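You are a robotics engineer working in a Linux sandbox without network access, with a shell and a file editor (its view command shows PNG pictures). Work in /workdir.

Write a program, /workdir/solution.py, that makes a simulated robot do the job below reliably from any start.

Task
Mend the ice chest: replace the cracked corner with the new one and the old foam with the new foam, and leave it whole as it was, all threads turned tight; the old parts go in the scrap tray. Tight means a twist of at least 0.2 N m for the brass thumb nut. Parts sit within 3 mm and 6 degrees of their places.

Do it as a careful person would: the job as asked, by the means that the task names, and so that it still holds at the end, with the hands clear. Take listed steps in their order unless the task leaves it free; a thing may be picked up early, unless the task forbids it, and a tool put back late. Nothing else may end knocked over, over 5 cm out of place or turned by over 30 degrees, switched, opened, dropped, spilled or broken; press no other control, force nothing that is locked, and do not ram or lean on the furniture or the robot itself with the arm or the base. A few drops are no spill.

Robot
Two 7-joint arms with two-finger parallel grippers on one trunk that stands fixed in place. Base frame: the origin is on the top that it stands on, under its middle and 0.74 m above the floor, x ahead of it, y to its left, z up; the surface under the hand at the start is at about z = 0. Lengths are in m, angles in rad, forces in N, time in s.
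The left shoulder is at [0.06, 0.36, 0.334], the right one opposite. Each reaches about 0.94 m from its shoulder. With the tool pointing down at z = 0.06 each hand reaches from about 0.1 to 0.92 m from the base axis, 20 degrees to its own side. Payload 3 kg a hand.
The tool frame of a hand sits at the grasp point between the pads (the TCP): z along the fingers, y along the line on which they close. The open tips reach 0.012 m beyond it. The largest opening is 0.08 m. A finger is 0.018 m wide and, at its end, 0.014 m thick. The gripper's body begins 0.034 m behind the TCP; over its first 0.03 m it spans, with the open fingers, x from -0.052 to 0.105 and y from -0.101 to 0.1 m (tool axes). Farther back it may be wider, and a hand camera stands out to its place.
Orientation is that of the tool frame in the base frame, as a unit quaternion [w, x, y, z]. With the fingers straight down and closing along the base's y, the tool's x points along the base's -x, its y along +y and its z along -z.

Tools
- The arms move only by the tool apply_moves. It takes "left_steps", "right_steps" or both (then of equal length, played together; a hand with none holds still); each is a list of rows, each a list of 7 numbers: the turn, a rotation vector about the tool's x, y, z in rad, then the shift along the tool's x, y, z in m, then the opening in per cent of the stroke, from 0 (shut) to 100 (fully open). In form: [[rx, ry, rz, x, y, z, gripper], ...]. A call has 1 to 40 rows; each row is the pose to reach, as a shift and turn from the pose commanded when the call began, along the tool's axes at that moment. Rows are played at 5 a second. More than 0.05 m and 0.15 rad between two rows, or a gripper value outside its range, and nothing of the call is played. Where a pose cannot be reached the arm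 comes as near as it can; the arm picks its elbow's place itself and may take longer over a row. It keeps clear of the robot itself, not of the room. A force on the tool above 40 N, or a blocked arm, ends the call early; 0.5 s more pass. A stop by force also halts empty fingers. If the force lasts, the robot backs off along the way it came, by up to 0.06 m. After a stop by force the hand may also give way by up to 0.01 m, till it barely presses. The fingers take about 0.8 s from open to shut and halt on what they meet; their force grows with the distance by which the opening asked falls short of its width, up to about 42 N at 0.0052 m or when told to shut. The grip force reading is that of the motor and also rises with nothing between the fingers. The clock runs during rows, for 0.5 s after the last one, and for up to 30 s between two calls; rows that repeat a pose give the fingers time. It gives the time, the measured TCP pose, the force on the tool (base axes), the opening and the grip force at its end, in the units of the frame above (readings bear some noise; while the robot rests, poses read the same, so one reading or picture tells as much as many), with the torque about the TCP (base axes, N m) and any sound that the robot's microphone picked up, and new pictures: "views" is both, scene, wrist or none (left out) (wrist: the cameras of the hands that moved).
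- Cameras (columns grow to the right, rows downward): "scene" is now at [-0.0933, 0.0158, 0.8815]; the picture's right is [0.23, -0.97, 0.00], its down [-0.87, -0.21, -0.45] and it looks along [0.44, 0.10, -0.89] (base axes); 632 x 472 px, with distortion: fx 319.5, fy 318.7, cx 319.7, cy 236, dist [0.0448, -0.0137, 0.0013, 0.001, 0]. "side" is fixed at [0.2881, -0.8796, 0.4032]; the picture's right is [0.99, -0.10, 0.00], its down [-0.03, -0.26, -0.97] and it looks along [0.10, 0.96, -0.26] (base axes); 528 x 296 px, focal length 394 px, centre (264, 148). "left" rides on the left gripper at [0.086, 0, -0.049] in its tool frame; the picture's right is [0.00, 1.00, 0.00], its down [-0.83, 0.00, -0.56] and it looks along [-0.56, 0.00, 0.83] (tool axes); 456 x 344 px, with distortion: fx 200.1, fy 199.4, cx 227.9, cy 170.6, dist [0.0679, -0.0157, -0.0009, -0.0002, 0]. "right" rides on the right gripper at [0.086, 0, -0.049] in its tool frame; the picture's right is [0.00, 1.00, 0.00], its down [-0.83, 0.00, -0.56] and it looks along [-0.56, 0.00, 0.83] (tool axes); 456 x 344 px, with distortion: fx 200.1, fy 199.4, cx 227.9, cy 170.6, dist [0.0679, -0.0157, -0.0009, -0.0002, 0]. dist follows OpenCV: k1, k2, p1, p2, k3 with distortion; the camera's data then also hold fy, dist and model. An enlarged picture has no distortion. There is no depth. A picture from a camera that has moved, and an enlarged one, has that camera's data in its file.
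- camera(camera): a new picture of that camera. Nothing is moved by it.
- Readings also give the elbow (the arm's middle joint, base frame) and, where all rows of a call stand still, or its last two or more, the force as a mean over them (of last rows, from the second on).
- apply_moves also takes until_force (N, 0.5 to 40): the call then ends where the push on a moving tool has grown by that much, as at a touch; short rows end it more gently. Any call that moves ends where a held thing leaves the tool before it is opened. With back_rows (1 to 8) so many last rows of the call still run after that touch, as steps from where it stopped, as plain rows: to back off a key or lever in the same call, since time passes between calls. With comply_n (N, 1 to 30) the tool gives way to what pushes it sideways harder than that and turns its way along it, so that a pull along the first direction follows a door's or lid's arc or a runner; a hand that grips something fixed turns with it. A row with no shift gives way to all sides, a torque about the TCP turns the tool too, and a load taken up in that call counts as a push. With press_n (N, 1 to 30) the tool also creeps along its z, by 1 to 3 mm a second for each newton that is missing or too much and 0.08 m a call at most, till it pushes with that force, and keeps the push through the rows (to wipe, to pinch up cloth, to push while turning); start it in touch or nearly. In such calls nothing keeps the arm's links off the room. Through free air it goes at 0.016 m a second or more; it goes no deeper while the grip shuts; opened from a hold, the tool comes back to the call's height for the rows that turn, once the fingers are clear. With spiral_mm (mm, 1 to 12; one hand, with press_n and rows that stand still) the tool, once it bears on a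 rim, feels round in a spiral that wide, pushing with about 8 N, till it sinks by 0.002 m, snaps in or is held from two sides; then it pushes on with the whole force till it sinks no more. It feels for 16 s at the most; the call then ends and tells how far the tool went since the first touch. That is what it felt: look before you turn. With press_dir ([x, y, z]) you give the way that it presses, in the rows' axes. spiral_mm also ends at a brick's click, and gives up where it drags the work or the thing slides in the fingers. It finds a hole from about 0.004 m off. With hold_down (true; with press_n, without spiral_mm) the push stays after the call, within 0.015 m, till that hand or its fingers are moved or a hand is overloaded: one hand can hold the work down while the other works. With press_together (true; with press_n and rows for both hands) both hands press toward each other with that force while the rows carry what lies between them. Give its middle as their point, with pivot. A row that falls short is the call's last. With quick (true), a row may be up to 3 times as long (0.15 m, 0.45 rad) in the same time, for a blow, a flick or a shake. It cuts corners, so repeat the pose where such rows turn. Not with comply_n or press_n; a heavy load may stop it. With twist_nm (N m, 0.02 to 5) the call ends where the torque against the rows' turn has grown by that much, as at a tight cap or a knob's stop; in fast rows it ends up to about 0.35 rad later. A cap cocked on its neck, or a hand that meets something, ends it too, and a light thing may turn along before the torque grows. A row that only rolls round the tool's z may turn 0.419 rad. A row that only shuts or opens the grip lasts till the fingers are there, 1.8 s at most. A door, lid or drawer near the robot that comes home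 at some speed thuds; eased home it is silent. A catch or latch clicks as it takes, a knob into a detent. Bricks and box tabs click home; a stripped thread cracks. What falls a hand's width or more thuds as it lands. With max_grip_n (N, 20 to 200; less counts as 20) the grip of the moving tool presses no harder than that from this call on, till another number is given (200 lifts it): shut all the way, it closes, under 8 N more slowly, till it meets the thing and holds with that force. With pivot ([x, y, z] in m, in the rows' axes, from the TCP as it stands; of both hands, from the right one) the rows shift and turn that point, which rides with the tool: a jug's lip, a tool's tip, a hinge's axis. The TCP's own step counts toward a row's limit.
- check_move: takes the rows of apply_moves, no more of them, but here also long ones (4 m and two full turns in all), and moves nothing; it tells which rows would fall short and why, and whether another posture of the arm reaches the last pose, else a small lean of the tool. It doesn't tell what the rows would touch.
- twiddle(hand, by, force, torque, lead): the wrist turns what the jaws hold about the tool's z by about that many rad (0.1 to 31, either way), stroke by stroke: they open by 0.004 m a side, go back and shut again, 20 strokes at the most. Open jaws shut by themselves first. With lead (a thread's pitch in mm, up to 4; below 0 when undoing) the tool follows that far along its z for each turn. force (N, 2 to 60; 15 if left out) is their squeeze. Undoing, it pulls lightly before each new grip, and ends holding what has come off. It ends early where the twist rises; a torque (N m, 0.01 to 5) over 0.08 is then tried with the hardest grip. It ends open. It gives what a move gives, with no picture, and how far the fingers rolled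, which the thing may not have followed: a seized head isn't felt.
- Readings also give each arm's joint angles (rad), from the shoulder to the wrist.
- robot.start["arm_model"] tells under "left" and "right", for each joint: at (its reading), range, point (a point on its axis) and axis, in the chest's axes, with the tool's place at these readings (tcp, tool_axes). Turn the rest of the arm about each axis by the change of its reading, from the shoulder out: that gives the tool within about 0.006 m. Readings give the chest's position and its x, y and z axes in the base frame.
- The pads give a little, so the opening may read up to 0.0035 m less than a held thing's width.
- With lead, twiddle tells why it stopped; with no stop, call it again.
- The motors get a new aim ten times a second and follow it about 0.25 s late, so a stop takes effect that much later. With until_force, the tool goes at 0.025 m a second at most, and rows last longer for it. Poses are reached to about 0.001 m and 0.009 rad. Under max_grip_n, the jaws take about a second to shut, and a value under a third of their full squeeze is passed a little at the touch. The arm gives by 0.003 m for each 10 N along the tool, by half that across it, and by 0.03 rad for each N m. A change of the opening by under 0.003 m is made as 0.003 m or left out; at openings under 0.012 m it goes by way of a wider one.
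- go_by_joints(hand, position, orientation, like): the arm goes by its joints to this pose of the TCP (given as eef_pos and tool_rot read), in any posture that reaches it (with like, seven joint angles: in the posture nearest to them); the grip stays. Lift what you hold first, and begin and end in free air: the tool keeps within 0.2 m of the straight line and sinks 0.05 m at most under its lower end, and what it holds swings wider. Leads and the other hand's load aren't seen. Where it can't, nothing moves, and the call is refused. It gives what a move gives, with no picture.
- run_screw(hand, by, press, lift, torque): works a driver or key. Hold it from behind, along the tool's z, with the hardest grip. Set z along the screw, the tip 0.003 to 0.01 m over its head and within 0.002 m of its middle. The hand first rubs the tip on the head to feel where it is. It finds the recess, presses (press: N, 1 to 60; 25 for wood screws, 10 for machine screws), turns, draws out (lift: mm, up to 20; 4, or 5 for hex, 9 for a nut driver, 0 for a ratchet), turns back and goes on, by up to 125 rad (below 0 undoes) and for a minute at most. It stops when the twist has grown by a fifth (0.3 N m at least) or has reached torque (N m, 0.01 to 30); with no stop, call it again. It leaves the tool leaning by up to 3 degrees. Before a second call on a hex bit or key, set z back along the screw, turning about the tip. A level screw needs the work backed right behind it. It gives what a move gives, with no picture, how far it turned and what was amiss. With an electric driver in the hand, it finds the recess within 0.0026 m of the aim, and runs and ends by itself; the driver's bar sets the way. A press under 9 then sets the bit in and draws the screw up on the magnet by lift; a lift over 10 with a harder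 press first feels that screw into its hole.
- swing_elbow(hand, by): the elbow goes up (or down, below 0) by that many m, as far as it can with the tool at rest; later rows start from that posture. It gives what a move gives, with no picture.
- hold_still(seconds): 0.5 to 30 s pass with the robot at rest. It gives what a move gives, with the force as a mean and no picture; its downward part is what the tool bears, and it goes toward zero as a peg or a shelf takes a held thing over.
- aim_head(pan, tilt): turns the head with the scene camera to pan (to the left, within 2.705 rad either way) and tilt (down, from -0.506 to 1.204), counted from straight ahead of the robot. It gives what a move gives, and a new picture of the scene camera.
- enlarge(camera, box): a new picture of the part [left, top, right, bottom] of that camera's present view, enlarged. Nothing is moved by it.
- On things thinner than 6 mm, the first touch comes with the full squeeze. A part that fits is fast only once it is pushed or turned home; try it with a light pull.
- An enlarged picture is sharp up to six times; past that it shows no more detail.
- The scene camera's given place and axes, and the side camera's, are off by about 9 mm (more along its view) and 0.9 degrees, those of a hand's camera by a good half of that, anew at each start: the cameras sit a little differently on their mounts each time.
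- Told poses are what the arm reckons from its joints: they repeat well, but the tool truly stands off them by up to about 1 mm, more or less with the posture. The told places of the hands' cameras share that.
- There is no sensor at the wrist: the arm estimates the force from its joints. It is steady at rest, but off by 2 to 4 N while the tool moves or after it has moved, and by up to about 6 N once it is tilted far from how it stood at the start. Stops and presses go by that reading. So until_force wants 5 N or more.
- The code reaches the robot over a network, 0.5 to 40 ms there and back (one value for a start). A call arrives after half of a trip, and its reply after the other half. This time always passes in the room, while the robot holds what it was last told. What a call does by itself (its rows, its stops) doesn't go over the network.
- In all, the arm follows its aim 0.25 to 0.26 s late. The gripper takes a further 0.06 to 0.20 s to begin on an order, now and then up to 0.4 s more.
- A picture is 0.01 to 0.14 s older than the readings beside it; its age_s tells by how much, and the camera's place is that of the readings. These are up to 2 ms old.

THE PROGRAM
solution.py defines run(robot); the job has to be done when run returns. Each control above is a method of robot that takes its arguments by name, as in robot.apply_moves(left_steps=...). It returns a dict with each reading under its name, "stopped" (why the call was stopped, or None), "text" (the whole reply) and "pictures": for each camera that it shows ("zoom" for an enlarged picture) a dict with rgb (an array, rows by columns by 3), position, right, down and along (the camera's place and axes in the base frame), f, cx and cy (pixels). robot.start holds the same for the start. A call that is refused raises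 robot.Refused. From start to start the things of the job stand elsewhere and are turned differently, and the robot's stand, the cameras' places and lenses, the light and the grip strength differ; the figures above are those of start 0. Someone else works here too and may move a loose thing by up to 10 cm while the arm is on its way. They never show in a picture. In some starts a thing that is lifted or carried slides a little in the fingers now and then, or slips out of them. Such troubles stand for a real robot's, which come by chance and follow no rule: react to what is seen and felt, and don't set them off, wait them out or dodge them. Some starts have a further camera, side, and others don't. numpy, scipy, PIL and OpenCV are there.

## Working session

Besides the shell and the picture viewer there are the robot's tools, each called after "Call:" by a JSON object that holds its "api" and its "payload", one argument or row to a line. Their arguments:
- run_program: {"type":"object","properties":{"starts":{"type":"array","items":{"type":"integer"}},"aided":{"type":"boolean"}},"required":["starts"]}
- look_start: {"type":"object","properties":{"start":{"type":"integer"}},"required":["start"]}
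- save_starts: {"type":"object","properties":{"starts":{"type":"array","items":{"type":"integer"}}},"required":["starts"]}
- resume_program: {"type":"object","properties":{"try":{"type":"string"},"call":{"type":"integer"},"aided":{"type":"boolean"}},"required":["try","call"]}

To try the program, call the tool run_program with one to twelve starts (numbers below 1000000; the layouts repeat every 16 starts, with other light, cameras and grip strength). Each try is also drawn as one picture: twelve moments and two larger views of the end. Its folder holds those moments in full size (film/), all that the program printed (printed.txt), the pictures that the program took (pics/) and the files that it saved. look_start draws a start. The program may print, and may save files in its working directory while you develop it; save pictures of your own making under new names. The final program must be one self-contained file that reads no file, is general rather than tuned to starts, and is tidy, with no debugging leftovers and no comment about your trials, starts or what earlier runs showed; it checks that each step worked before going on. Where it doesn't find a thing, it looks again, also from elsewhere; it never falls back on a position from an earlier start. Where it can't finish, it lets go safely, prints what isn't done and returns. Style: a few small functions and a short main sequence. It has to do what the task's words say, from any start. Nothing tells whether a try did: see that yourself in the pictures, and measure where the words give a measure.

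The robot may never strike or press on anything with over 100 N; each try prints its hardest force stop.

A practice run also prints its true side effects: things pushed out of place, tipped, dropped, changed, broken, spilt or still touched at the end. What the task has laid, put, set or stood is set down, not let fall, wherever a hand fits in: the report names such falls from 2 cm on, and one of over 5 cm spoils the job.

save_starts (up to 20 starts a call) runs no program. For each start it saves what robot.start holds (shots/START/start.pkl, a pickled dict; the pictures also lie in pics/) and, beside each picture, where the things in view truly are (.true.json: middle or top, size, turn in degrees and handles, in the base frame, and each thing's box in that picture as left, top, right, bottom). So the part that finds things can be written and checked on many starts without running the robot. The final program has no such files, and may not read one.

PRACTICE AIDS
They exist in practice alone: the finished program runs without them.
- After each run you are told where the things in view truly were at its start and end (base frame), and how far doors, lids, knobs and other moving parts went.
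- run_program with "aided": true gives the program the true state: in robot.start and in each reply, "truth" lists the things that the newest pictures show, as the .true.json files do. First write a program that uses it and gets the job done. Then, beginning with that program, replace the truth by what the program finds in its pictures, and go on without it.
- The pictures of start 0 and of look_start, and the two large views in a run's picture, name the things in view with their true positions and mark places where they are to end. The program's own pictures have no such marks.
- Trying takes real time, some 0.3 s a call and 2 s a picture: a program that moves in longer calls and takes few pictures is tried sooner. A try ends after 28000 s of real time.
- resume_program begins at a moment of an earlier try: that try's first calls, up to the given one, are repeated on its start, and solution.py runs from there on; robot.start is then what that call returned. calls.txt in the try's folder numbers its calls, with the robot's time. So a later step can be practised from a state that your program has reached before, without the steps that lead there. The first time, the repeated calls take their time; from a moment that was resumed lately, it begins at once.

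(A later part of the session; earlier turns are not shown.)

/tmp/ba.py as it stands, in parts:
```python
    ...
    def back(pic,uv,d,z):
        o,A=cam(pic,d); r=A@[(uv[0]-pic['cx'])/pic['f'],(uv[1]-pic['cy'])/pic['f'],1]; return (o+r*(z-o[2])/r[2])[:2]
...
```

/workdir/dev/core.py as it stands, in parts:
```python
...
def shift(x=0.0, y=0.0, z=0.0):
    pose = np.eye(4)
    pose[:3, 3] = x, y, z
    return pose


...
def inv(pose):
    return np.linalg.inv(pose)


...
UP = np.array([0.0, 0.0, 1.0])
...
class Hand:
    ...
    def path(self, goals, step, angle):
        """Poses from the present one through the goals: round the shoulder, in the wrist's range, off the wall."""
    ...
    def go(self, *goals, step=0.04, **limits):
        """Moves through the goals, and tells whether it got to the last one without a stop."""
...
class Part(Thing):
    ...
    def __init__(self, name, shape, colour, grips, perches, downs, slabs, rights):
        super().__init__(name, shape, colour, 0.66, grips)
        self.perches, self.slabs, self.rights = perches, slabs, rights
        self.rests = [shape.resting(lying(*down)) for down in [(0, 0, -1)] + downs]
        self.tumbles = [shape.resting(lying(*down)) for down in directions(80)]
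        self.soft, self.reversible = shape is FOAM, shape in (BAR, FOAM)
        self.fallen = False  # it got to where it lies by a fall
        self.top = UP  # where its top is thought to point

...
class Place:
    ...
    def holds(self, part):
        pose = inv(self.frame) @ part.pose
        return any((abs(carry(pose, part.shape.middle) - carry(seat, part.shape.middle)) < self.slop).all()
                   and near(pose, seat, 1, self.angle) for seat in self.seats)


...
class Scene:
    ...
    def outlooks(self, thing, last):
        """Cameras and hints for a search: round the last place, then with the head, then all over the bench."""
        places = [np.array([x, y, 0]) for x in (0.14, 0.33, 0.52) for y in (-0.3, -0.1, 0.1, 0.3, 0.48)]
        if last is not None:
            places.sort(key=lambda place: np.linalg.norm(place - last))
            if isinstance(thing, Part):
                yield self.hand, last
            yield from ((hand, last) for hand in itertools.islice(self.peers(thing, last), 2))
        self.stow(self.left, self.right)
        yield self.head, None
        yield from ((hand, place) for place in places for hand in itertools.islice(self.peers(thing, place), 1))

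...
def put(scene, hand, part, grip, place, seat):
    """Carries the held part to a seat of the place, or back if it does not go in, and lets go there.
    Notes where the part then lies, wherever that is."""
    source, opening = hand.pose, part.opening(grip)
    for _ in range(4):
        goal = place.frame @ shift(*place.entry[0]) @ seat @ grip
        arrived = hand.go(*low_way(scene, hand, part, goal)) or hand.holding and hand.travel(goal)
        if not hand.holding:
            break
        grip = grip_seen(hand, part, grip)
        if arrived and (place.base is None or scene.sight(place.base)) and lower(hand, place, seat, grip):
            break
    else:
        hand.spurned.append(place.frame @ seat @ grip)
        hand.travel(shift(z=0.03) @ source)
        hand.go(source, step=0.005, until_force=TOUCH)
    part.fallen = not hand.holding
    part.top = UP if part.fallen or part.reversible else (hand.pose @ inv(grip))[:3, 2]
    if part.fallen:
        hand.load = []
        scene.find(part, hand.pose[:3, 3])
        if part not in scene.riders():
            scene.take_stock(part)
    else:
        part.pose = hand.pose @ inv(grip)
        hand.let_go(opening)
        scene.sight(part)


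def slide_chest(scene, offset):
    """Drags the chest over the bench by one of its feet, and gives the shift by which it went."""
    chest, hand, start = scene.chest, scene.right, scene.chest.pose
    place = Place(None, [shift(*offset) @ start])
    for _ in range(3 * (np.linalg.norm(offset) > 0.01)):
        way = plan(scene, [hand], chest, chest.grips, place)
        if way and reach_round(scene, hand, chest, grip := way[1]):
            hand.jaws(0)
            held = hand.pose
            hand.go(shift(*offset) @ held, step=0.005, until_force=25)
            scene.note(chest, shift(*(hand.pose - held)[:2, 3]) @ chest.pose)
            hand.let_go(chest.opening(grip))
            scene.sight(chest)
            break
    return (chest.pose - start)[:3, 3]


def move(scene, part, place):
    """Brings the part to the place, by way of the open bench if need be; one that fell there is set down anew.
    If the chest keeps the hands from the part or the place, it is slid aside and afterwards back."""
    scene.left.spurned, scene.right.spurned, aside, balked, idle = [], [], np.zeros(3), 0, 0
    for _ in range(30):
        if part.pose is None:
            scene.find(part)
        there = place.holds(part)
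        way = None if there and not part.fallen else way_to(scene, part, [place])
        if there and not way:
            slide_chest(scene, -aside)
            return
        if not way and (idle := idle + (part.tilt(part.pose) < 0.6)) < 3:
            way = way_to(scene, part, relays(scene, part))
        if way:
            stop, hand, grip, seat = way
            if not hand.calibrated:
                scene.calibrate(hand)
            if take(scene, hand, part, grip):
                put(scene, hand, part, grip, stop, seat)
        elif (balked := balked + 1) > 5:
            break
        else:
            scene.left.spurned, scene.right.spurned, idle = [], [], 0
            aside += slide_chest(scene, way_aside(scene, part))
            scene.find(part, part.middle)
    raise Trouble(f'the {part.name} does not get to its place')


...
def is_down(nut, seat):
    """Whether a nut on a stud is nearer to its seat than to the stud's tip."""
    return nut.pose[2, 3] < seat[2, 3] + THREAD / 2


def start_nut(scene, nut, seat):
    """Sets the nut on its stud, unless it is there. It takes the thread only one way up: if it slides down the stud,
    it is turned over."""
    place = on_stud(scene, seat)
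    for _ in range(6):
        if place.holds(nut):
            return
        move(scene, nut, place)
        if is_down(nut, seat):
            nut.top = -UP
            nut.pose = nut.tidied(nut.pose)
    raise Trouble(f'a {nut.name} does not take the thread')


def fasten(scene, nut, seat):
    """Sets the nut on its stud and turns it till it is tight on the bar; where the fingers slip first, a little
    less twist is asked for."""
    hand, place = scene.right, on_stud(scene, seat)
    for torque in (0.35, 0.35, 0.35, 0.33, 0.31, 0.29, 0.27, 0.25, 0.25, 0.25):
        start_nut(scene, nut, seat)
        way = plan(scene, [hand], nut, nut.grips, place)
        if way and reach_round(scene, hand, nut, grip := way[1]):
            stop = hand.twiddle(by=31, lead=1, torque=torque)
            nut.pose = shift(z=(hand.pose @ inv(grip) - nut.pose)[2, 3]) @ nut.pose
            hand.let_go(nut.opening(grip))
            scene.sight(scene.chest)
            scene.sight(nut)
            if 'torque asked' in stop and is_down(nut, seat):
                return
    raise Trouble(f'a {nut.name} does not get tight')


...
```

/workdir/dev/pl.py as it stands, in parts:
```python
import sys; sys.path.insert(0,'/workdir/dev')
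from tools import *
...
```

```bash
cd /workdir; grep -n "slide_chest" runs/01[568]_*/log.txt | cut -c1-170; echo; grep -n -B14 "slide_chest" runs/018_start334/log.txt | grep -v "check \|truth" | cut -c1-260 | tail -32
```

```text
runs/016_start208/log.txt:124:[ 344.9] slide_chest -> asked [-0. -0. -0.] went [0. 0. 0.] 
runs/016_start208/log.txt:208:[ 634.2] slide_chest -> asked [-0. -0. -0.] went [0. 0. 0.] 
runs/016_start208/log.txt:245:[ 705.4] slide_chest -> asked [-0. -0. -0.] went [0. 0. 0.] 
runs/016_start208/log.txt:317:[ 846.9] slide_chest -> asked [-0. -0. -0.] went [0. 0. 0.] 
runs/016_start208/log.txt:426:[1071.6] slide_chest -> asked [-0. -0. -0.] went [0. 0. 0.] 
runs/016_start208/log.txt:449:[1099.1] slide_chest -> asked [-0. -0. -0.] went [0. 0. 0.] 
runs/016_start208/log.txt:491:[1192.1] slide_chest -> asked [-0. -0. -0.] went [0. 0. 0.] 
runs/016_start208/log.txt:512:[1213.0] slide_chest -> asked [-0. -0. -0.] went [0. 0. 0.] 
runs/016_start208/log.txt:563:[1256.5] slide_chest -> asked [-0. -0. -0.] went [0. 0. 0.] 
runs/016_start208/log.txt:639:[1330.9] slide_chest -> asked [-0. -0. -0.] went [0. 0. 0.] 
runs/016_start209/log.txt:99:[ 345.8] slide_chest -> asked [-0. -0. -0.] went [0. 0. 0.] 
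runs/016_start209/log.txt:174:[ 600.3] slide_chest -> asked [-0. -0. -0.] went [0. 0. 0.] 
runs/016_start209/log.txt:296:[ 855.4] slide_chest -> asked [-0. -0. -0.] went [0. 0. 0.] 
runs/016_start209/log.txt:386:[1058.3] slide_chest -> asked [-0. -0. -0.] went [0. 0. 0.] 
runs/016_start209/log.txt:412:[1083.8] slide_chest -> asked [-0. -0. -0.] went [0. 0. 0.] 
runs/016_start209/log.txt:436:[1112.9] slide_chest -> asked [-0. -0. -0.] went [0. 0. 0.] 
runs/016_start209/log.txt:497:[1276.3] slide_chest -> asked [-0. -0. -0.] went [0. 0. 0.] 
runs/016_start209/log.txt:576:[1428.5] slide_chest -> asked [0. 0. 0.] went [0. 0. 0.] 
runs/016_start209/log.txt:640:[1523.0] slide_chest -> asked [ 34.4415 -83.1492   0.    ] went [ 29.5938 -82.4975   0.    ] 
runs/016_start209/log.txt:683:[1523.0] slide_chest -> asked [0. 0. 0.] went [0. 0. 0.] 
runs/016_start209/log.txt:908:[2102.1] slide_chest -> asked [-29.5938  82.4975  -0.    ] went [-30.9446  80.5685   0.    ] 
runs/016_start209/log.txt:989:[2211.1] slide_chest -> asked [-0. -0. -0.] went [0. 0. 0.] 
runs/016_start209/log.txt:1051:[2263.7] slide_chest -> asked [-0. -0. -0.] went [0. 0. 0.] 
runs/016_start209/log.txt:1137:[2399.6] slide_chest -> asked [-84.8528 -84.8528   0.    ] went [-86.3395 -85.6717   0.    ] 
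runs/016_start209/log.txt:1222:[2540.9] slide_chest -> asked [86.3395 85.6717 -0.    ] went [82.7973 85.0244  0.    ] 
runs/016_start212/log.txt:144:[ 400.1] slide_chest -> asked [-0. -0. -0.] went [0. 0. 0.] 
runs/016_start212/log.txt:206:[ 622.0] slide_chest -> asked [-0. -0. -0.] went [0. 0. 0.] 
runs/016_start212/log.txt:226:[ 639.1] slide_chest -> asked [-0. -0. -0.] went [0. 0. 0.] 
runs/016_start212/log.txt:346:[ 904.7] slide_chest -> asked [-0. -0. -0.] went [0. 0. 0.] 
runs/016_start212/log.txt:391:[ 957.7] slide_chest -> asked [-0. -0. -0.] went [0. 0. 0.] 
runs/016_start212/log.txt:414:[ 982.5] slide_chest -> asked [-0. -0. -0.] went [0. 0. 0.] 
runs/016_start212/log.txt:1348:[3083.7] slide_chest -> asked [60.  0.  0.] went [56.248  -0.1852  0.    ] 
runs/016_start212/log.txt:1493:[3317.2] slide_chest -> asked [0. 0. 0.] went [0. 0. 0.] 
runs/016_start212/log.txt:1534:[3317.2] slide_chest -> asked [0. 0. 0.] went [0. 0. 0.] 
runs/016_start212/log.txt:1573:[3317.2] slide_chest -> asked [0. 0. 0.] went [0. 0. 0.] 
runs/016_start212/log.txt:1614:[3317.2] slide_chest -> asked [0. 0. 0.] went [0. 0. 0.] 
runs/016_start212/log.txt:1729:[3504.0] slide_chest -> asked [-0. -0. -0.] went [0. 0. 0.] 
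runs/016_start212/log.txt:1797:[3552.0] slide_chest -> asked [-0. -0. -0.] went [0. 0. 0.] 
runs/016_start213/log.txt:271:[ 749.2] slide_chest -> asked [-0. -0. -0.] went [0. 0. 0.] 
runs/016_start213/log.txt:360:[1020.1] slide_chest -> asked [-0. -0. -0.] went [0. 0. 0.] 
runs/016_start213/log.txt:409:[1098.5] slide_chest -> asked [-0. -0. -0.] went [0. 0. 0.] 
runs/016_start213/log.txt:443:[1132.6] slide_chest -> asked [-0. -0. -0.] went [0. 0. 0.] 
runs/016_start213/log.txt:468:[1191.4] slide_chest -> asked [-0. -0. -0.] went [0. 0. 0.] 
runs/016_start213/log.txt:548:[1353.5] slide_chest -> asked [-0. -0. -0.] went [0. 0. 0.] 
runs/016_start213/log.txt:607:[1472.0] slide_chest -> asked [ 45.922  110.8655   0.    ] went [14.6552 34.7582  0.    ] 
runs/016_start213/log.txt:754:[1769.5] slide_chest -> asked [-14.6552 -34.7582  -0.    ] went [-11.3212 -32.8931   0.    ] 
runs/016_start213/log.txt:775:[1791.3] slide_chest -> asked [-0. -0. -0.] went [0. 0. 0.] 
runs/016_start213/log.txt:798:[1807.8] slide_chest -> asked [-0. -0. -0.] went [0. 0. 0.] 
runs/016_start213/log.txt:825:[1824.4] slide_chest -> asked [-0. -0. -0.] went [0. 0. 0.] 
runs/016_start215/log.txt:151:[ 364.0] slide_chest -> asked [-0. -0. -0.] went [0. 0. 0.] 
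runs/016_start215/log.txt:210:[ 620.5] slide_chest -> asked [-0. -0. -0.] went [0. 0. 0.] 
runs/016_start215/log.txt:229:[ 638.5] slide_chest -> asked [-0. -0. -0.] went [0. 0. 0.] 
runs/016_start215/log.txt:338:[ 873.1] slide_chest -> asked [-0. -0. -0.] went [0. 0. 0.] 
runs/016_start215/log.txt:1001:[2057.8] slide_chest -> asked [-0. -0. -0.] went [0. 0. 0.] 
runs/016_start215/log.txt:1109:[2309.4] slide_chest -> asked [-0. -0. -0.] went [0. 0. 0.] 
runs/016_start215/log.txt:1150:[2360.1] slide_chest -> asked [-0. -0. -0.] went [0. 0. 0.] 
runs/016_start215/log.txt:1198:[2416.3] slide_chest -> asked [-0. -0. -0.] went [0. 0. 0.] 
runs/016_start215/log.txt:1396:[2679.7] slide_chest -> asked [110.8655  45.922    0.    ] went [109.3907  44.0697   0.    ] 
runs/016_start215/log.txt:1467:[2741.5] slide_chest -> asked [-109.3907  -44.0697   -0.    ] went [-109.247   -45.4551    0.    ] 
runs/016_start215/log.txt:1586:[2862.2] slide_chest -> asked [-0. -0. -0.] went [0. 0. 0.] 
runs/016_start215/log.txt:1684:[2974.4] slide_chest -> asked [-0. -0. -0.] went [0. 0. 0.] 
runs/016_start216/log.txt:104:[ 345.5] slide_chest -> asked [-0. -0. -0.] went [0. 0. 0.] 
runs/016_start216/log.txt:192:[ 639.5] slide_chest -> asked [-0. -0. -0.] went [0. 0. 0.] 
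runs/016_start216/log.txt:229:[ 680.4] slide_chest -> asked [-0. -0. -0.] went [0. 0. 0.] 
runs/016_start216/log.txt:335:[ 936.6] slide_chest -> asked [-0. -0. -0.] went [0. 0. 0.] 
runs/016_start216/log.txt:493:[1282.5] slide_chest -> asked [-0. -0. -0.] went [0. 0. 0.] 
runs/016_start216/log.txt:705:[1654.1] slide_chest -> asked [-0. -0. -0.] went [0. 0. 0.] 
runs/016_start216/log.txt:830:[1942.3] slide_chest -> asked [-0. -0. -0.] went [0. 0. 0.] 
runs/016_start216/log.txt:928:[2150.5] slide_chest -> asked [-0. -0. -0.] went [0. 0. 0.] 
runs/016_start216/log.txt:956:[2166.5] slide_chest -> asked [-0. -0. -0.] went [0. 0. 0.] 
runs/016_start216/log.txt:1084:[2321.1] slide_chest -> asked [-0. -0. -0.] went [0. 0. 0.] 
runs/016_start218/log.txt:105:[ 345.0] slide_chest -> asked [-0. -0. -0.] went [0. 0. 0.] 
runs/016_start218/log.txt:138:[ 554.0] slide_chest -> asked [-0. -0. -0.] went [0. 0. 0.] 
runs/016_start218/log.txt:243:[ 688.5] slide_chest -> asked [30.  0.  0.] went [24.5338 -0.2432  0.    ] 
runs/016_start218/log.txt:525:[1311.3] slide_chest -> asked [-24.5338   0.2432  -0.    ] went [-20.1481   1.3086   0.    ] 
runs/016_start218/log.txt:626:[1460.2] slide_chest -> asked [-0. -0. -0.] went [0. 0. 0.] 
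runs/016_start218/log.txt:687:[1556.0] slide_chest -> asked [-0. -0. -0.] went [0. 0. 0.] 
runs/016_start218/log.txt:805:[1779.3] slide_chest -> asked [-0. -0. -0.] went [0. 0. 0.] 
runs/016_start218/log.txt:833:[1814.9] slide_chest -> asked [-0. -0. -0.] went [0. 0. 0.] 
runs/016_start218/log.txt:861:[1839.4] slide_chest -> asked [0. 0. 0.] went [0. 0. 0.] 
runs/016_start218/log.txt:877:[1873.3] slide_chest -> asked [0. 0. 0.] went [0. 0. 0.] 
runs/016_start218/log.txt:892:[1909.2] slide_chest -> asked [0. 0. 0.] went [0. 0. 0.] 
runs/016_start218/log.txt:907:[1943.7] slide_chest -> asked [0. 0. 0.] went [0. 0. 0.] 
runs/016_start218/log.txt:923:[1977.7] slide_chest -> asked [0. 0. 0.] went [0. 0. 0.] 
runs/016_start218/log.txt:961:[2077.3] slide_chest -> asked [-0. -0. -0.] went [0. 0. 0.] 
runs/016_start218/log.txt:987:[2093.5] slide_chest -> asked [-0. -0. -0.] went [0. 0. 0.] 
runs/016_start220/log.txt:148:[ 411.6] slide_chest -> asked [-0. -0. -0.] went [0. 0. 0.] 
runs/016_start220/log.txt:343:[ 919.8] slide_chest -> asked [-0. -0. -0.] went [0. 0. 0.] 
runs/016_start220/log.txt:388:[ 994.8] slide_chest -> asked [-0. -0. -0.] went [0. 0. 0.] 
runs/016_start220/log.txt:520:[1246.1] slide_chest -> asked [-0. -0. -0.] went [0. 0. 0.] 
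runs/016_start220/log.txt:734:[1646.8] slide_chest -> asked [90.  0.  0.] went [84.5108  1.2864  0.    ] 
runs/016_start220/log.txt:782:[1730.4] slide_chest -> asked [-84.5108  -1.2864  -0.    ] went [-81.6921  -2.4779   0.    ] 
runs/016_start220/log.txt:820:[1774.4] slide_chest -> asked [-0. -0. -0.] went [0. 0. 0.] 
runs/016_start220/log.txt:1006:[2252.5] slide_chest -> asked [0. 0. 0.] went [0. 0. 0.] 
runs/016_start220/log.txt:1434:[3384.9] slide_chest -> asked [-0. -0. -0.] went [0. 0. 0.] 
runs/016_start220/log.txt:1456:[3403.2] slide_chest -> asked [-0. -0. -0.] went [0. 0. 0.] 
runs/016_start220/log.txt:1548:[3519.5] slide_chest -> asked [-0. -0. -0.] went [0. 0. 0.] 
runs/016_start220/log.txt:1644:[3649.1] slide_chest -> asked [-0. -0. -0.] went [0. 0. 0.] 
runs/016_start220/log.txt:1719:[3719.6] slide_chest -> asked [-0. -0. -0.] went [0. 0. 0.] 
runs/016_start221/log.txt:90:[ 295.3] slide_chest -> asked [-0. -0. -0.] went [0. 0. 0.] 
runs/016_start221/log.txt:201:[ 625.4] slide_chest -> asked [-0. -0. -0.] went [0. 0. 0.] 
runs/016_start221/log.txt:234:[ 651.1] slide_chest -> asked [0. 0. 0.] went [0. 0. 0.] 
runs/016_start221/log.txt:256:[ 667.0] slide_chest -> asked [0. 0. 0.] went [0. 0. 0.] 
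runs/016_start221/log.txt:273:[ 679.4] slide_chest -> asked [0. 0. 0.] went [0. 0. 0.] 
runs/016_start221/log.txt:291:[ 695.1] slide_chest -> asked [0. 0. 0.] went [0. 0. 0.] 
runs/016_start221/log.txt:308:[ 707.2] slide_chest -> asked [0. 0. 0.] went [0. 0. 0.] 
runs/016_start222/log.txt:118:[ 324.5] slide_chest -> asked [-0. -0. -0.] went [0. 0. 0.] 
runs/016_start222/log.txt:160:[ 530.1] slide_chest -> asked [-0. -0. -0.] went [0. 0. 0.] 
runs/016_start222/log.txt:181:[ 546.9] slide_chest -> asked [-0. -0. -0.] went [0. 0. 0.] 
runs/016_start222/log.txt:301:[ 834.1] slide_chest -> asked [-0. -0. -0.] went [0. 0. 0.] 
runs/016_start222/log.txt:325:[ 857.5] slide_chest -> asked [-0. -0. -0.] went [0. 0. 0.] 
runs/016_start222/log.txt:582:[1510.5] slide_chest -> asked [-0. -0. -0.] went [0. 0. 0.] 
runs/016_start222/log.txt:605:[1531.9] slide_chest -> asked [-0. -0. -0.] went [0. 0. 0.] 
runs/016_start222/log.txt:671:[1598.0] slide_chest -> asked [-0. -0. -0.] went [0. 0. 0.] 
runs/016_start222/log.txt:763:[1729.4] slide_chest -> asked [-0. -0. -0.] went [0. 0. 0.] 
runs/016_start222/log.txt:917:[1921.9] slide_chest -> asked [-0. -0. -0.] went [0. 0. 0.] 
runs/016_start222/log.txt:1081:[2197.0] slide_chest -> asked [-0. -0. -0.] went [0. 0. 0.] 
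runs/016_start222/log.txt:1103:[2213.5] slide_chest -> asked [-0. -0. -0.] went [0. 0. 0.] 
runs/016_start223/log.txt:93:[ 405.7] slide_chest -> asked [-0. -0. -0.] went [0. 0. 0.] 
runs/016_start223/log.txt:120:[ 610.5] slide_chest -> asked [-0. -0. -0.] went [0. 0. 0.] 
runs/016_start223/log.txt:248:[ 841.1] slide_chest -> asked [-0. -0. -0.] went [0. 0. 0.] 
runs/016_start223/log.txt:255:[ 841.1] slide_chest -> asked [0. 0. 0.] went [0. 0. 0.] 
runs/016_start223/log.txt:333:[1021.2] slide_chest -> asked [-0. -0. -0.] went [0. 0. 0.] 
runs/016_start223/log.txt:360:[1077.1] slide_chest -> asked [-0. -0. -0.] went [0. 0. 0.] 
runs/016_start223/log.txt:415:[1191.4] slide_chest -> asked [-21.2132 -21.2132   0.    ] went [-15.8496 -17.5516   0.    ] 
runs/016_start223/log.txt:2934:[4794.3] slide_chest -> asked [-0. -0. -0.] went [0. 0. 0.] 
runs/018_start324/log.txt:98:[ 282.4] slide_chest -> asked [-0. -0. -0.] went [0. 0. 0.] 
runs/018_start324/log.txt:196:[ 588.3] slide_chest -> asked [-0. -0. -0.] went [0. 0. 0.] 
runs/018_start324/log.txt:216:[ 605.2] slide_chest -> asked [-0. -0. -0.] went [0. 0. 0.] 
runs/018_start324/log.txt:335:[ 787.7] slide_chest -> asked [-0. -0. -0.] went [0. 0. 0.] 
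runs/018_start324/log.txt:360:[ 846.1] slide_chest -> asked [-0. -0. -0.] went [0. 0. 0.] 
runs/018_start324/log.txt:391:[ 874.7] slide_chest -> asked [-0. -0. -0.] went [0. 0. 0.] 
runs/018_start324/log.txt:470:[1073.3] slide_chest -> asked [-0. -0. -0.] went [0. 0. 0.] 
runs/018_start324/log.txt:573:[1251.2] slide_chest -> asked [-0. -0. -0.] went [0. 0. 0.] 
runs/018_start324/log.txt:751:[1616.9] slide_chest -> asked [-0. -0. -0.] went [0. 0. 0.] 
runs/018_start324/log.txt:840:[1743.7] slide_chest -> asked [-0. -0. -0.] went [0. 0. 0.] 
runs/018_start325/log.txt:161:[ 790.1] slide_chest -> asked [-0. -0. -0.] went [0. 0. 0.] 
runs/018_start325/log.txt:196:[ 979.4] slide_chest -> asked [-0. -0. -0.] went [0. 0. 0.] 
runs/018_start325/log.txt:260:[1058.0] slide_chest -> asked [-0. -0. -0.] went [0. 0. 0.] 
runs/018_start326/log.txt:104:[ 338.4] slide_chest -> asked [-0. -0. -0.] went [0. 0. 0.] 
runs/018_start326/log.txt:175:[ 591.4] slide_chest -> asked [-0. -0. -0.] went [0. 0. 0.] 
runs/018_start326/log.txt:198:[ 614.1] slide_chest -> asked [-0. -0. -0.] went [0. 0. 0.] 
runs/018_start326/log.txt:251:[ 663.2] slide_chest -> asked [-0. -0. -0.] went [0. 0. 0.] 
runs/018_start326/log.txt:278:[ 717.4] slide_chest -> asked [-0. -0. -0.] went [0. 0. 0.] 
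runs/018_start326/log.txt:332:[ 814.3] slide_chest -> asked [-0. -0. -0.] went [0. 0. 0.] 
runs/018_start326/log.txt:410:[ 994.6] slide_chest -> asked [-0. -0. -0.] went [0. 0. 0.] 
runs/018_start326/log.txt:476:[1101.9] slide_chest -> asked [-0. -0. -0.] went [0. 0. 0.] 
runs/018_start326/log.txt:500:[1120.8] slide_chest -> asked [-0. -0. -0.] went [0. 0. 0.] 
runs/018_start326/log.txt:529:[1139.2] slide_chest -> asked [-0. -0. -0.] went [0. 0. 0.] 
runs/018_start327/log.txt:116:[ 314.0] slide_chest -> asked [-0. -0. -0.] went [0. 0. 0.] 
runs/018_start327/log.txt:158:[ 518.5] slide_chest -> asked [-0. -0. -0.] went [0. 0. 0.] 
runs/018_start327/log.txt:202:[ 558.6] slide_chest -> asked [-0. -0. -0.] went [0. 0. 0.] 
runs/018_start327/log.txt:276:[ 685.9] slide_chest -> asked [-0. -0. -0.] went [0. 0. 0.] 
runs/018_start327/log.txt:357:[ 823.5] slide_chest -> asked [-0. -0. -0.] went [0. 0. 0.] 
runs/018_start327/log.txt:394:[ 864.7] slide_chest -> asked [-0. -0. -0.] went [0. 0. 0.] 
runs/018_start327/log.txt:426:[ 901.0] slide_chest -> asked [-0. -0. -0.] went [0. 0. 0.] 
runs/018_start327/log.txt:542:[1126.7] slide_chest -> asked [-0. -0. -0.] went [0. 0. 0.] 
runs/018_start327/log.txt:568:[1144.5] slide_chest -> asked [-0. -0. -0.] went [0. 0. 0.] 
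runs/018_start327/log.txt:593:[1162.0] slide_chest -> asked [-0. -0. -0.] went [0. 0. 0.] 
runs/018_start328/log.txt:171:[ 408.6] slide_chest -> asked [-0. -0. -0.] went [0. 0. 0.] 
runs/018_start328/log.txt:270:[ 702.1] slide_chest -> asked [-0. -0. -0.] went [0. 0. 0.] 
runs/018_start328/log.txt:290:[ 719.2] slide_chest -> asked [-0. -0. -0.] went [0. 0. 0.] 
runs/018_start328/log.txt:437:[1079.2] slide_chest -> asked [-0. -0. -0.] went [0. 0. 0.] 
runs/018_start328/log.txt:503:[1205.9] slide_chest -> asked [-0. -0. -0.] went [0. 0. 0.] 
runs/018_start328/log.txt:648:[1446.0] slide_chest -> asked [-0. -0. -0.] went [0. 0. 0.] 
runs/018_start328/log.txt:791:[1867.5] slide_chest -> asked [-0. -0. -0.] went [0. 0. 0.] 
runs/018_start328/log.txt:816:[1888.0] slide_chest -> asked [-0. -0. -0.] went [0. 0. 0.] 
runs/018_start328/log.txt:888:[1958.5] slide_chest -> asked [-0. -0. -0.] went [0. 0. 0.] 
runs/018_start328/log.txt:1060:[2253.6] slide_chest -> asked [-0. -0. -0.] went [0. 0. 0.] 
runs/018_start328/log.txt:1082:[2271.6] slide_chest -> asked [-0. -0. -0.] went [0. 0. 0.] 
runs/018_start328/log.txt:1167:[2432.8] slide_chest -> asked [-0. -0. -0.] went [0. 0. 0.] 
runs/018_start329/log.txt:104:[ 315.8] slide_chest -> asked [-0. -0. -0.] went [0. 0. 0.] 
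runs/018_start329/log.txt:190:[ 691.5] slide_chest -> asked [-0. -0. -0.] went [0. 0. 0.] 
runs/018_start329/log.txt:214:[ 709.7] slide_chest -> asked [-0. -0. -0.] went [0. 0. 0.] 
runs/018_start329/log.txt:283:[ 820.9] slide_chest -> asked [22.961  55.4328  0.    ] went [20.9194 52.4933  0.    ] 
runs/018_start329/log.txt:393:[1128.4] slide_chest -> asked [-20.9194 -52.4933  -0.    ] went [-20.501  -48.9522   0.    ] 
runs/018_start329/log.txt:418:[1156.0] slide_chest -> asked [-0. -0. -0.] went [0. 0. 0.] 
runs/018_start329/log.txt:444:[1180.3] slide_chest -> asked [-0. -0. -0.] went [0. 0. 0.] 
runs/018_start329/log.txt:466:[1203.9] slide_chest -> asked [-0. -0. -0.] went [0. 0. 0.] 
runs/018_start329/log.txt:492:[1226.3] slide_chest -> asked [-0. -0. -0.] went [0. 0. 0.] 
runs/018_start329/log.txt:543:[1270.9] slide_chest -> asked [-0. -0. -0.] went [0. 0. 0.] 
runs/018_start329/log.txt:594:[1317.9] slide_chest -> asked [-0. -0. -0.] went [0. 0. 0.] 
runs/018_start330/log.txt:118:[ 415.1] slide_chest -> asked [-0. -0. -0.] went [0. 0. 0.] 
runs/018_start330/log.txt:154:[ 620.2] slide_chest -> asked [-0. -0. -0.] went [0. 0. 0.] 
runs/018_start330/log.txt:176:[ 637.5] slide_chest -> asked [-0. -0. -0.] went [0. 0. 0.] 
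runs/018_start330/log.txt:214:[ 676.7] slide_chest -> asked [-0. -0. -0.] went [0. 0. 0.] 
runs/018_start330/log.txt:240:[ 707.8] slide_chest -> asked [-0. -0. -0.] went [0. 0. 0.] 
runs/018_start330/log.txt:266:[ 734.3] slide_chest -> asked [-0. -0. -0.] went [0. 0. 0.] 
runs/018_start330/log.txt:391:[1043.8] slide_chest -> asked [-0. -0. -0.] went [0. 0. 0.] 
runs/018_start330/log.txt:455:[1126.4] slide_chest -> asked [ 0. -0.  0.] went [0. 0. 0.] 
runs/018_start330/log.txt:511:[1237.8] slide_chest -> asked [-0. -0. -0.] went [0. 0. 0.] 
runs/018_start330/log.txt:558:[1285.8] slide_chest -> asked [-0. -0. -0.] went [0. 0. 0.] 
runs/018_start330/log.txt:587:[1303.3] slide_chest -> asked [-0. -0. -0.] went [0. 0. 0.] 
runs/018_start331/log.txt:141:[ 351.4] slide_chest -> asked [-0. -0. -0.] went [0. 0. 0.] 
runs/018_start331/log.txt:182:[ 552.7] slide_chest -> asked [-0. -0. -0.] went [0. 0. 0.] 
runs/018_start331/log.txt:414:[ 931.0] slide_chest -> asked [55.4328 22.961   0.    ] went [53.6763 20.3084  0.    ] 
runs/018_start331/log.txt:552:[1119.4] slide_chest -> asked [0. 0. 0.] went [0. 0. 0.] 
runs/018_start331/log.txt:615:[1279.1] slide_chest -> asked [-53.6763 -20.3084  -0.    ] went [-51.5123 -21.4852   0.    ] 
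runs/018_start331/log.txt:719:[1497.3] slide_chest -> asked [84.8528 84.8528  0.    ] went [85.6071 84.6367  0.    ] 
runs/018_start331/log.txt:780:[1624.1] slide_chest -> asked [-85.6071 -84.6367  -0.    ] went [-85.8466 -86.1852   0.    ] 
runs/018_start331/log.txt:807:[1652.5] slide_chest -> asked [-0. -0. -0.] went [0. 0. 0.] 
runs/018_start331/log.txt:832:[1680.1] slide_chest -> asked [-0. -0. -0.] went [0. 0. 0.] 
runs/018_start331/log.txt:887:[1807.1] slide_chest -> asked [-0. -0. -0.] went [0. 0. 0.] 
runs/018_start331/log.txt:911:[1833.4] slide_chest -> asked [-0. -0. -0.] went [0. 0. 0.] 
runs/018_start331/log.txt:986:[1906.9] slide_chest -> asked [-0. -0. -0.] went [0. 0. 0.] 
runs/018_start331/log.txt:1013:[1925.1] slide_chest -> asked [-0. -0. -0.] went [0. 0. 0.] 
runs/018_start332/log.txt:120:[ 346.2] slide_chest -> asked [-0. -0. -0.] went [0. 0. 0.] 
runs/018_start332/log.txt:160:[ 555.1] slide_chest -> asked [-0. -0. -0.] went [0. 0. 0.] 
runs/018_start332/log.txt:340:[ 865.9] slide_chest -> asked [ 63.6396 -63.6396   0.    ] went [ 60.4034 -63.3138   0.    ] 
runs/018_start332/log.txt:376:[ 865.9] slide_chest -> asked [0. 0. 0.] went [0. 0. 0.] 
runs/018_start332/log.txt:415:[ 865.9] slide_chest -> asked [0. 0. 0.] went [0. 0. 0.] 
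runs/018_start332/log.txt:457:[ 865.9] slide_chest -> asked [0. 0. 0.] went [0. 0. 0.] 
runs/018_start332/log.txt:500:[ 865.9] slide_chest -> asked [0. 0. 0.] went [0. 0. 0.] 
runs/018_start333/log.txt:194:[ 509.2] slide_chest -> asked [-0. -0. -0.] went [0. 0. 0.] 
runs/018_start333/log.txt:270:[ 773.8] slide_chest -> asked [-0. -0. -0.] went [0. 0. 0.] 
runs/018_start333/log.txt:429:[1056.2] slide_chest -> asked [-0. -0. -0.] went [0. 0. 0.] 
runs/018_start334/log.txt:99:[ 285.1] slide_chest -> asked [-0. -0. -0.] went [0. 0. 0.] 
runs/018_start334/log.txt:159:[ 531.3] slide_chest -> asked [-0. -0. -0.] went [0. 0. 0.] 
runs/018_start334/log.txt:181:[ 548.5] slide_chest -> asked [-0. -0. -0.] went [0. 0. 0.] 
runs/018_start334/log.txt:280:[ 778.8] slide_chest -> asked [-0. -0. -0.] went [0. 0. 0.] 
runs/018_start334/log.txt:338:[ 897.9] slide_chest -> asked [-0. -0. -0.] went [0. 0. 0.] 
runs/018_start334/log.txt:467:[1143.7] slide_chest -> asked [-0. -0. -0.] went [0. 0. 0.] 
runs/018_start334/log.txt:509:[1217.2] slide_chest -> asked [-0. -0. -0.] went [0. 0. 0.] 
runs/018_start334/log.txt:666:[1593.8] slide_chest -> asked [-55.4328 -22.961    0.    ] went [-53.4825 -22.7812   0.    ] 
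runs/018_start334/log.txt:734:[1711.6] slide_chest -> asked [53.4825 22.7812 -0.    ] went [ 3.2639  1.8987 -0.    ] 
runs/018_start334/log.txt:892:[1901.1] slide_chest -> asked [-0. -0. -0.] went [0. 0. 0.] 
runs/018_start334/log.txt:918:[1918.8] slide_chest -> asked [-0. -0. -0.] went [0. 0. 0.] 
runs/018_start335/log.txt:101:[ 366.8] slide_chest -> asked [-0. -0. -0.] went [0. 0. 0.] 
runs/018_start335/log.txt:190:[ 615.6] slide_chest -> asked [-0. -0. -0.] went [0. 0. 0.] 
runs/018_start335/log.txt:211:[ 632.8] slide_chest -> asked [-0. -0. -0.] went [0. 0. 0.] 
runs/018_start335/log.txt:269:[ 699.7] slide_chest -> asked [-0. -0. -0.] went [0. 0. 0.] 
runs/018_start335/log.txt:327:[ 781.0] slide_chest -> asked [84.8528 84.8528  0.    ] went [48.974  48.8622  0.    ] 
runs/018_start335/log.txt:395:[ 873.6] slide_chest -> asked [-48.974  -48.8622  -0.    ] went [-45.4271 -45.2519   0.    ] 
runs/018_start335/log.txt:578:[1153.3] slide_chest -> asked [-0. -0. -0.] went [0. 0. 0.] 
runs/018_start335/log.txt:699:[1379.1] slide_chest -> asked [-0. -0. -0.] went [0. 0. 0.] 
runs/018_start335/log.txt:820:[1565.0] slide_chest -> asked [-0. -0. -0.] went [0. 0. 0.] 
runs/018_start335/log.txt:898:[1664.5] slide_chest -> asked [-0. -0. -0.] went [0. 0. 0.] 
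runs/018_start335/log.txt:949:[1712.1] slide_chest -> asked [-0. -0. -0.] went [0. 0. 0.] 
runs/018_start335/log.txt:1028:[1816.1] slide_chest -> asked [-0. -0. -0.] went [0. 0. 0.] 

--
652-[1567.4] way_to @569
653-[1567.4] plan -> none 
654-[1579.3] plan -> right RELAY src (359.0,39.5,173.0) y77.6 l0.0 roll -0.4 dst (303.6,16.6,173.0) y77.6 l0.0 seat (264.5,137.2,0.0) y-102.4 l0.0 
655-[1582.5]    v169 WHOLE cr 0.78 sh 0.78 len 1.594 tint 0.82 (320.0,160.1,0.0) y-102.3 l0.0
656-[1582.5]    v169 WHOLE cr 0.80 sh 0.80 len 1.630 tint 0.82 (319.4,160.7,0.1) y-102.2 l0.4
664-[1593.8]    v170 WHOLE cr 0.79 sh 0.79 len 1.627 tint 0.77 (266.5,137.4,0.0) y-103.0 l0.0
665-[1593.8]    v170 WHOLE cr 0.81 sh 0.81 len 1.647 tint 0.77 (265.9,138.4,-0.2) y-102.9 l0.4
666:[1593.8] slide_chest -> asked [-55.4328 -22.961    0.    ] went [-53.4825 -22.7812   0.    ] 
--
725-[1708.0]    #629 apply_moves STOP stopped in row 3 (right hand): the force on the tool changed by as much as was asked; the commanded pose now lies on the row's line, as far along as the tool got [0.3107, 0.0197, 0.1745] [0.0, -0.1, 5.0] [] elbow [0.1039, 
732-[1711.6]    v188 WHOLE cr 0.82 sh 0.82 len 1.813 tint 0.80 (269.9,139.7,0.0) y-102.4 l0.0
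733-[1711.6]    v188 WHOLE cr 0.83 sh 0.83 len 1.839 tint 0.80 (270.1,140.6,-0.1) y-102.4 l0.3
734:[1711.6] slide_chest -> asked [53.4825 22.7812 -0.    ] went [ 3.2639  1.8987 -0.    ] 
--
879-[1893.9]    v231 WHOLE cr 0.76 sh 0.76 len 0.961 tint 0.69 (269.4,139.3,0.0) y-102.4 l0.0
880-[1893.9]    v231 WHOLE cr 0.81 sh 0.81 len 1.003 tint 0.69 (269.7,139.0,0.7) y-102.2 l0.2
888-[1898.7] lower -> True off [ 0.2772 -0.3765 -0.3831] 
889-[1901.1]    v232 NUT cr 0.90 sh 0.90 len 0.142 tint 0.62 (200.0,110.3,169.6) y-102.0 l0.2
890-[1901.1]    v232 NUT cr 0.92 sh 0.92 len 0.145 tint 0.61 (200.2,109.4,170.8) y-102.0 l0.8
891-[1901.1] put -> None (200.0,110.3,169.6) y-102.0 l0.2 | chest: (43.2,-61.6,169.6) y0.4 l0.2 
892:[1901.1] slide_chest -> asked [-0. -0. -0.] went [0. 0. 0.] 
--
905-[1911.2]    v235 NUT cr 0.87 sh 0.87 len 0.126 tint 0.23 (247.5,37.4,190.0) y-102.3 l0.6
906-[1911.2] grip_seen -> width 0.0234 slid [-1.3  0.2  0.2] turn [-0.1 -0.5  0. ] 
907-[1911.2]    v236 WHOLE cr 0.84 sh 0.84 len 1.318 tint 0.75 (269.2,139.5,0.0) y-102.2 l0.0
908-[1911.2]    v236 WHOLE cr 0.85 sh 0.85 len 1.333 tint 0.76 (269.3,140.3,-0.2) y-102.2 l0.3
914-[1916.0]    #761 apply_moves STOP stopped in row 5 (right hand): the force on the tool changed by as much as was asked; the commanded pose now lies on the row's line, as far along as the tool got [0.2484, 0.0342, 0.1843] [-1.3, 0.8, -0.7] [] elbow [0.083, 
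915-[1916.0] lower -> True off [ 0.1648  0.0941 -0.3571] 
916-[1918.8]    v237 NUT cr 0.91 sh 0.91 len 0.143 tint 0.61 (248.1,36.0,169.6) y-102.2 l0.3
917-[1918.8] put -> None (248.1,36.0,169.6) y-102.2 l0.3 | chest: (105.6,1.3,169.6) y0.0 l0.3 
918:[1918.8] slide_chest -> asked [-0. -0. -0.] went [0. 0. 0.] 
```

```bash
cd /workdir; grep -h "twiddle" runs/018_*/log.txt | sed -E 's/.*twiddle (-?31) //; s/[0-9.-]+//g' | cut -c1-110 | sort | uniq -c | sort -rn | head -20; grep -l "too hard" runs/01[5678]_*/log.txt
```

```text
     56 None   [, , ] [, , ]  [] {}
     29 it has come off its thread and is still held   [, , ] [, , ]  [] {}
      3 it turns too hard, or the strokes slip, at about  N m   [, , ] [, , ]  [] {}
      1 the force on the tool passed its limit at  N (the readings are from after the stop); the commanded pose is now
runs/018_start325/log.txt
```

```bash
cd /workdir; grep -n "twiddle\|DROP\|====\|put ->\|truth brass\|Stopped\|take ->" runs/018_start325/log.txt | cut -c1-230 | head -32; cat /tmp/w/out1.txt
```

```text
5:[   1.1]    truth brass thumb nut 0.296 0.155 0.17 -115.0 0
6:[   1.1]    truth brass thumb nut 0.326 0.072 0.17 -115.0 0
61:[ 115.8] move ==== thumb nut from (296.2,156.0,164.0) y-115.4 l0.0 | chest: (43.9,-61.1,164.0) y0.0 l0.0
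71:[ 200.8]    truth brass thumb nut 0.296 0.153 0.172 56.0 0
72:[ 200.8]    truth brass thumb nut 0.326 0.07 0.17 -115.0 0
74:[ 200.8]    #63 twiddle -31 None -15.551 7 [0.2956, 0.1521, 0.1805] [0.05, -0.02, 0.19] 0.0381 [] {}
77:[ 272.1]    truth brass thumb nut 0.295 0.152 0.175 -148.0 0
78:[ 272.1]    truth brass thumb nut 0.326 0.07 0.17 -114.0 0
80:[ 272.1]    #66 twiddle -31 None -15.359 6 [0.2952, 0.152, 0.1836] [-0.13, 0.0, 0.22] 0.0375 [] {}
82:[ 314.3]    truth brass thumb nut 0.295 0.152 0.181 12.0 1
83:[ 314.3]    truth brass thumb nut 0.326 0.069 0.17 -114.0 0
84:[ 314.3]    #69 twiddle -31 it has come off its thread and is still held -9.076 4 [0.2948, 0.1521, 0.1904] [0.03, -0.22, 0.1] 0.024 [] {}
85:[ 314.3] take -> True width 0.024 at (294.8,152.1,190.4) y-74.8 l0.4 
87:[ 316.1]    truth brass thumb nut 0.295 0.152 0.176 10.0 0
88:[ 318.7] DROP thumb nut step 0 row 1/35 at (296.2,153.0,200.5) y-80.9 l0.4 width 0.0
93:[ 318.7] put -> None (295.1,151.8,170.0) y-115.0 l0.0 | chest: (44.6,-60.6,170.0) y-0.4 l0.0 
100:[ 375.8]    truth brass thumb nut 0.295 0.152 0.176 7.0 0
101:[ 375.8]    #83 twiddle -31 it turns too hard, or the strokes slip, at about 0.60 N m -3.072 6 [0.2951, 0.1516, 0.186] [0.01, 0.15, 0.07] 0.0369 [] {}
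104:[ 380.1] take -> False width 0.045 at (295.6,152.0,256.1) y122.5 l0.1 
113:[ 457.4]    truth brass thumb nut 0.295 0.151 0.176 12.0 0
114:[ 457.4]    #95 twiddle -31 None -5.672 8 [0.2945, 0.151, 0.1855] [0.2, 0.0, 0.17] 0.0375 [] {}
115:[ 531.7]    truth brass thumb nut 0.295 0.151 0.176 8.0 0
116:[ 531.7]    truth brass thumb nut 0.327 0.069 0.17 -114.0 0
118:[ 531.7]    #97 twiddle -31 it turns too hard, or the strokes slip, at about 0.57 N m -8.604 9 [0.2952, 0.1512, 0.1883] [0.08, 0.05, -0.03] 0.0366 [] {}
120:[ 537.4] take -> False width 0.0447 at (295.3,151.3,258.4) y91.0 l0.2 
126:[ 608.1]    #109 twiddle -31 None -6.912 8 [0.2946, 0.1508, 0.1855] [-0.03, 0.1, -0.1] 0.0378 [] {}
128:[ 673.0]    #111 twiddle -31 None -6.912 8 [0.2952, 0.1504, 0.1869] [-0.12, -0.02, 0.02] 0.0378 [] {}
131:[ 717.6]    truth brass thumb nut 0.295 0.15 0.176 9.0 0
132:[ 717.6]    truth brass thumb nut 0.327 0.068 0.17 -114.0 0
134:[ 717.6]    #113 twiddle -31 it turns too hard, or the strokes slip, at about 0.58 N m -2.339 6 [0.2946, 0.1507, 0.1871] [0.04, 0.1, -0.02] 0.0369 [] {}
137:[ 721.8] take -> False width 0.045 at (293.8,152.1,257.1) y155.1 l0.5 
142:[ 733.1]    truth brass thumb nut 0.295 0.151 0.176 9.0 0
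```

```bash
cd /workdir; sed -n 143,175p runs/018_start325/log.txt | grep -v "check " | cut -c1-260; grep -h "twiddle" runs/018_*/log.txt | grep "twiddle 31" | wc -l;  grep -h "twiddle 31" runs/01[678]_*/log.txt | sed -E 's/.*twiddle (-?31) //; s/[0-9.-]+//g' | cut -c1-130 | sort | uniq -c | sort -rn | head
```

```text
[ 774.8]    truth brass thumb nut 0.295 0.15 0.181 -146.0 1
[ 774.8]    truth brass thumb nut 0.327 0.068 0.17 -113.0 0
[ 774.8]    #126 twiddle -31 it has come off its thread and is still held -8.57 6 [0.2946, 0.1503, 0.1899] [0.12, 0.11, -0.01] 0.0234 [] {}
[ 774.8] take -> True width 0.0234 at (294.6,150.3,189.9) y-72.0 l0.3 
[ 774.8] low_way -> 33 poses, top 0.201 
[ 779.4]    truth brass thumb nut 0.321 0.165 0.192 96.0 1
[ 782.7]    truth brass thumb nut 0.339 0.175 0.183 21.0 0
[ 782.7]    v37 NUT cr 0.91 sh 0.91 len 0.124 tint 0.22 (337.8,176.2,176.8) y-54.5 l0.9
[ 782.7] grip_seen -> width 0.0234 slid [-1.1  1.   0.2] turn [ 0.2  0.8 -0. ] 
[ 782.7]    v38 WHOLE cr 0.88 sh 0.88 len 0.767 tint 0.38 (367.6,166.3,0.0) y-114.0 l0.0
[ 782.7]    v38 WHOLE cr 0.89 sh 0.89 len 0.782 tint 0.38 (368.1,166.4,-0.0) y-114.1 l0.3
[ 784.2]    truth brass thumb nut 0.34 0.172 0.183 22.0 1
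[ 785.9]    truth brass thumb nut 0.34 0.172 0.162 22.0 0
[ 787.5]    truth brass thumb nut 0.339 0.173 0.158 21.0 0
[ 787.5] lower -> True off [-0.4043 -0.4885  0.4251] 
[ 788.8]    truth brass thumb nut 0.339 0.174 0.158 21.0 0
[ 790.1]    v39 NUT cr 0.94 sh 0.94 len 0.148 tint 0.44 (338.7,174.2,152.4) y-52.3 l0.4
[ 790.1] put -> None (338.7,174.2,152.4) y-52.3 l0.4 | chest: (4.5,-29.6,152.4) y61.7 l0.4 
[ 790.1] slide_chest -> asked [-0. -0. -0.] went [0. 0. 0.] 
[ 790.1] STEP OK take the first nut off
[ 790.1] move ==== thumb nut from (325.4,68.9,164.0) y-114.0 l0.0 | chest: (106.1,1.1,164.0) y0.0 l0.0
[ 790.1] way_to @136
[ 790.1] plan -> right src (325.4,68.9,178.5) y96.0 l0.0 roll -0.1 dst (392.9,149.5,166.5) y96.0 l0.0 seat (5.0,30.0,152.0) y0.0 l0.0 
[ 792.1]    v40 WHOLE cr 0.89 sh 0.89 len 1.834 tint 0.69 (368.7,166.4,0.0) y-114.1 l0.0
[ 792.1]    v40 WHOLE cr 0.90 sh 0.90 len 1.848 tint 0.69 (368.6,166.4,0.3) y-114.1 l0.1
[ 792.1]    v41 NUT cr 0.95 sh 0.95 len 0.149 tint 0.44 (326.1,69.4,164.0) y-114.7 l0.0
[ 792.1]    v41 NUT cr 0.96 sh 0.96 len 0.152 tint 0.43 (326.4,69.2,164.2) y-117.1 l1.4
[ 797.3]    truth cracked corner 0.282 0.098 0.152 -114.0 0
[ 861.4]    truth ice chest 0.365 0.166 0.089 -114.0 0
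[ 861.4]    truth clamp bar 0.311 0.108 0.16 -69.0 0
[ 861.4]    truth brass thumb nut 0.327 0.067 0.172 78.0 0
[ 861.4]    truth cracked corner 0.283 0.097 0.152 -114.0 0
[ 861.4]    #144 twiddle -31 None -15.882 6 [0.3267, 0.0674, 0.1798] [0.02, 0.01, 0.06] 0.0381 [] {}
0
     49 None   [, , ] [, , ]  [] {}
     37 the twist at the wrist rose to the torque asked for   [, , ] [, , ]  [] {}
      5 the twist at the wrist rose to the torque asked for   [, , ] [, , ]  [] {'stops so far': ', the hardest at  N'}
      4 None   [, , ] [, , ]  [] {'stops so far': ', the hardest at  N'}
```

```bash
cd /workdir; cat > /tmp/w/e44.py <<'EOF'
import sys; sys.path.insert(0,'/workdir/dev'); from ed import *
sub(E,'''        self.fallen = False  # it got to where it lies by a fall''','''        self.amiss = False  # it fell to where it lies or sits crooked on its thread, and is to be set down anew''')
sub(E,'''    part.fallen = not hand.holding
    part.top = UP if part.fallen or part.reversible else (hand.pose @ inv(grip))[:3, 2]
    if part.fallen:
''','''    part.amiss = not hand.holding
    part.top = UP if part.amiss or part.reversible else (hand.pose @ inv(grip))[:3, 2]
    if part.amiss:
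''')
sub(E,'there and not part.fallen else','there and not part.amiss else')
sub(E,'''by way of the open bench if need be; one that fell there is set down anew.
    If the chest keeps the hands from the part or the place, it is slid aside and afterwards back."""''','''by way of the open bench if need be. If the chest keeps the hands from
    the part or the place, it is slid aside and afterwards back."""''')
sub(E,'''        if place.holds(nut):
            return
''','''        if place.holds(nut) and not nut.amiss:
            return
''')
sub(E,'''            if 'torque asked' in stop and is_down(nut, seat):
                return
''','''            if 'torque asked' in stop and is_down(nut, seat):
                return
            nut.amiss = 'torque asked' in stop
''')
sub(E,'hand.go(shift(*offset) @ held, step=0.005, until_force=25)','any(hand.go(shift(*offset) @ held, step=0.005, until_force=30) for _ in range(2))')
sub(E,'for x in (0.14, 0.33, 0.52) for y','for x in (0.14, 0.33, 0.52, 0.65) for y')
EOF
python /tmp/w/e44.py; grep -n "fallen" src/*.py dev/*.py | cut -c1-160; sleep 500; cat /tmp/w/out1.txt; ls -la /tmp/w/r*_n.pkl
```

```text
src/e_job.py:362:    def take_stock(self, fallen):
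src/e_job.py:365:            if thing is not fallen and thing.pose is not None and thing not in self.riders():
dev/core.py:732:        self.fallen = False  # it got to where it lies by a fall
dev/core.py:1055:    def take_stock(self, fallen):
dev/core.py:1058:            if thing is not fallen and thing.pose is not None and thing not in self.riders():
dev/core.py:1353:    part.fallen = not hand.holding
dev/core.py:1354:    part.top = UP if part.fallen or part.reversible else (hand.pose @ inv(grip))[:3, 2]
dev/core.py:1355:    if part.fallen:
dev/core.py:1391:        way = None if there and not part.fallen else way_to(scene, part, [place])
ls: cannot access '/tmp/w/r*_n.pkl': No such file or directory
```

```bash
sleep 560; cat /tmp/w/out1.txt; ls -la /tmp/w/r*_n.pkl
```

```text
-rw-r--r-- 1 agent agent 121260 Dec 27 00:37 /tmp/w/re_n.pkl
```

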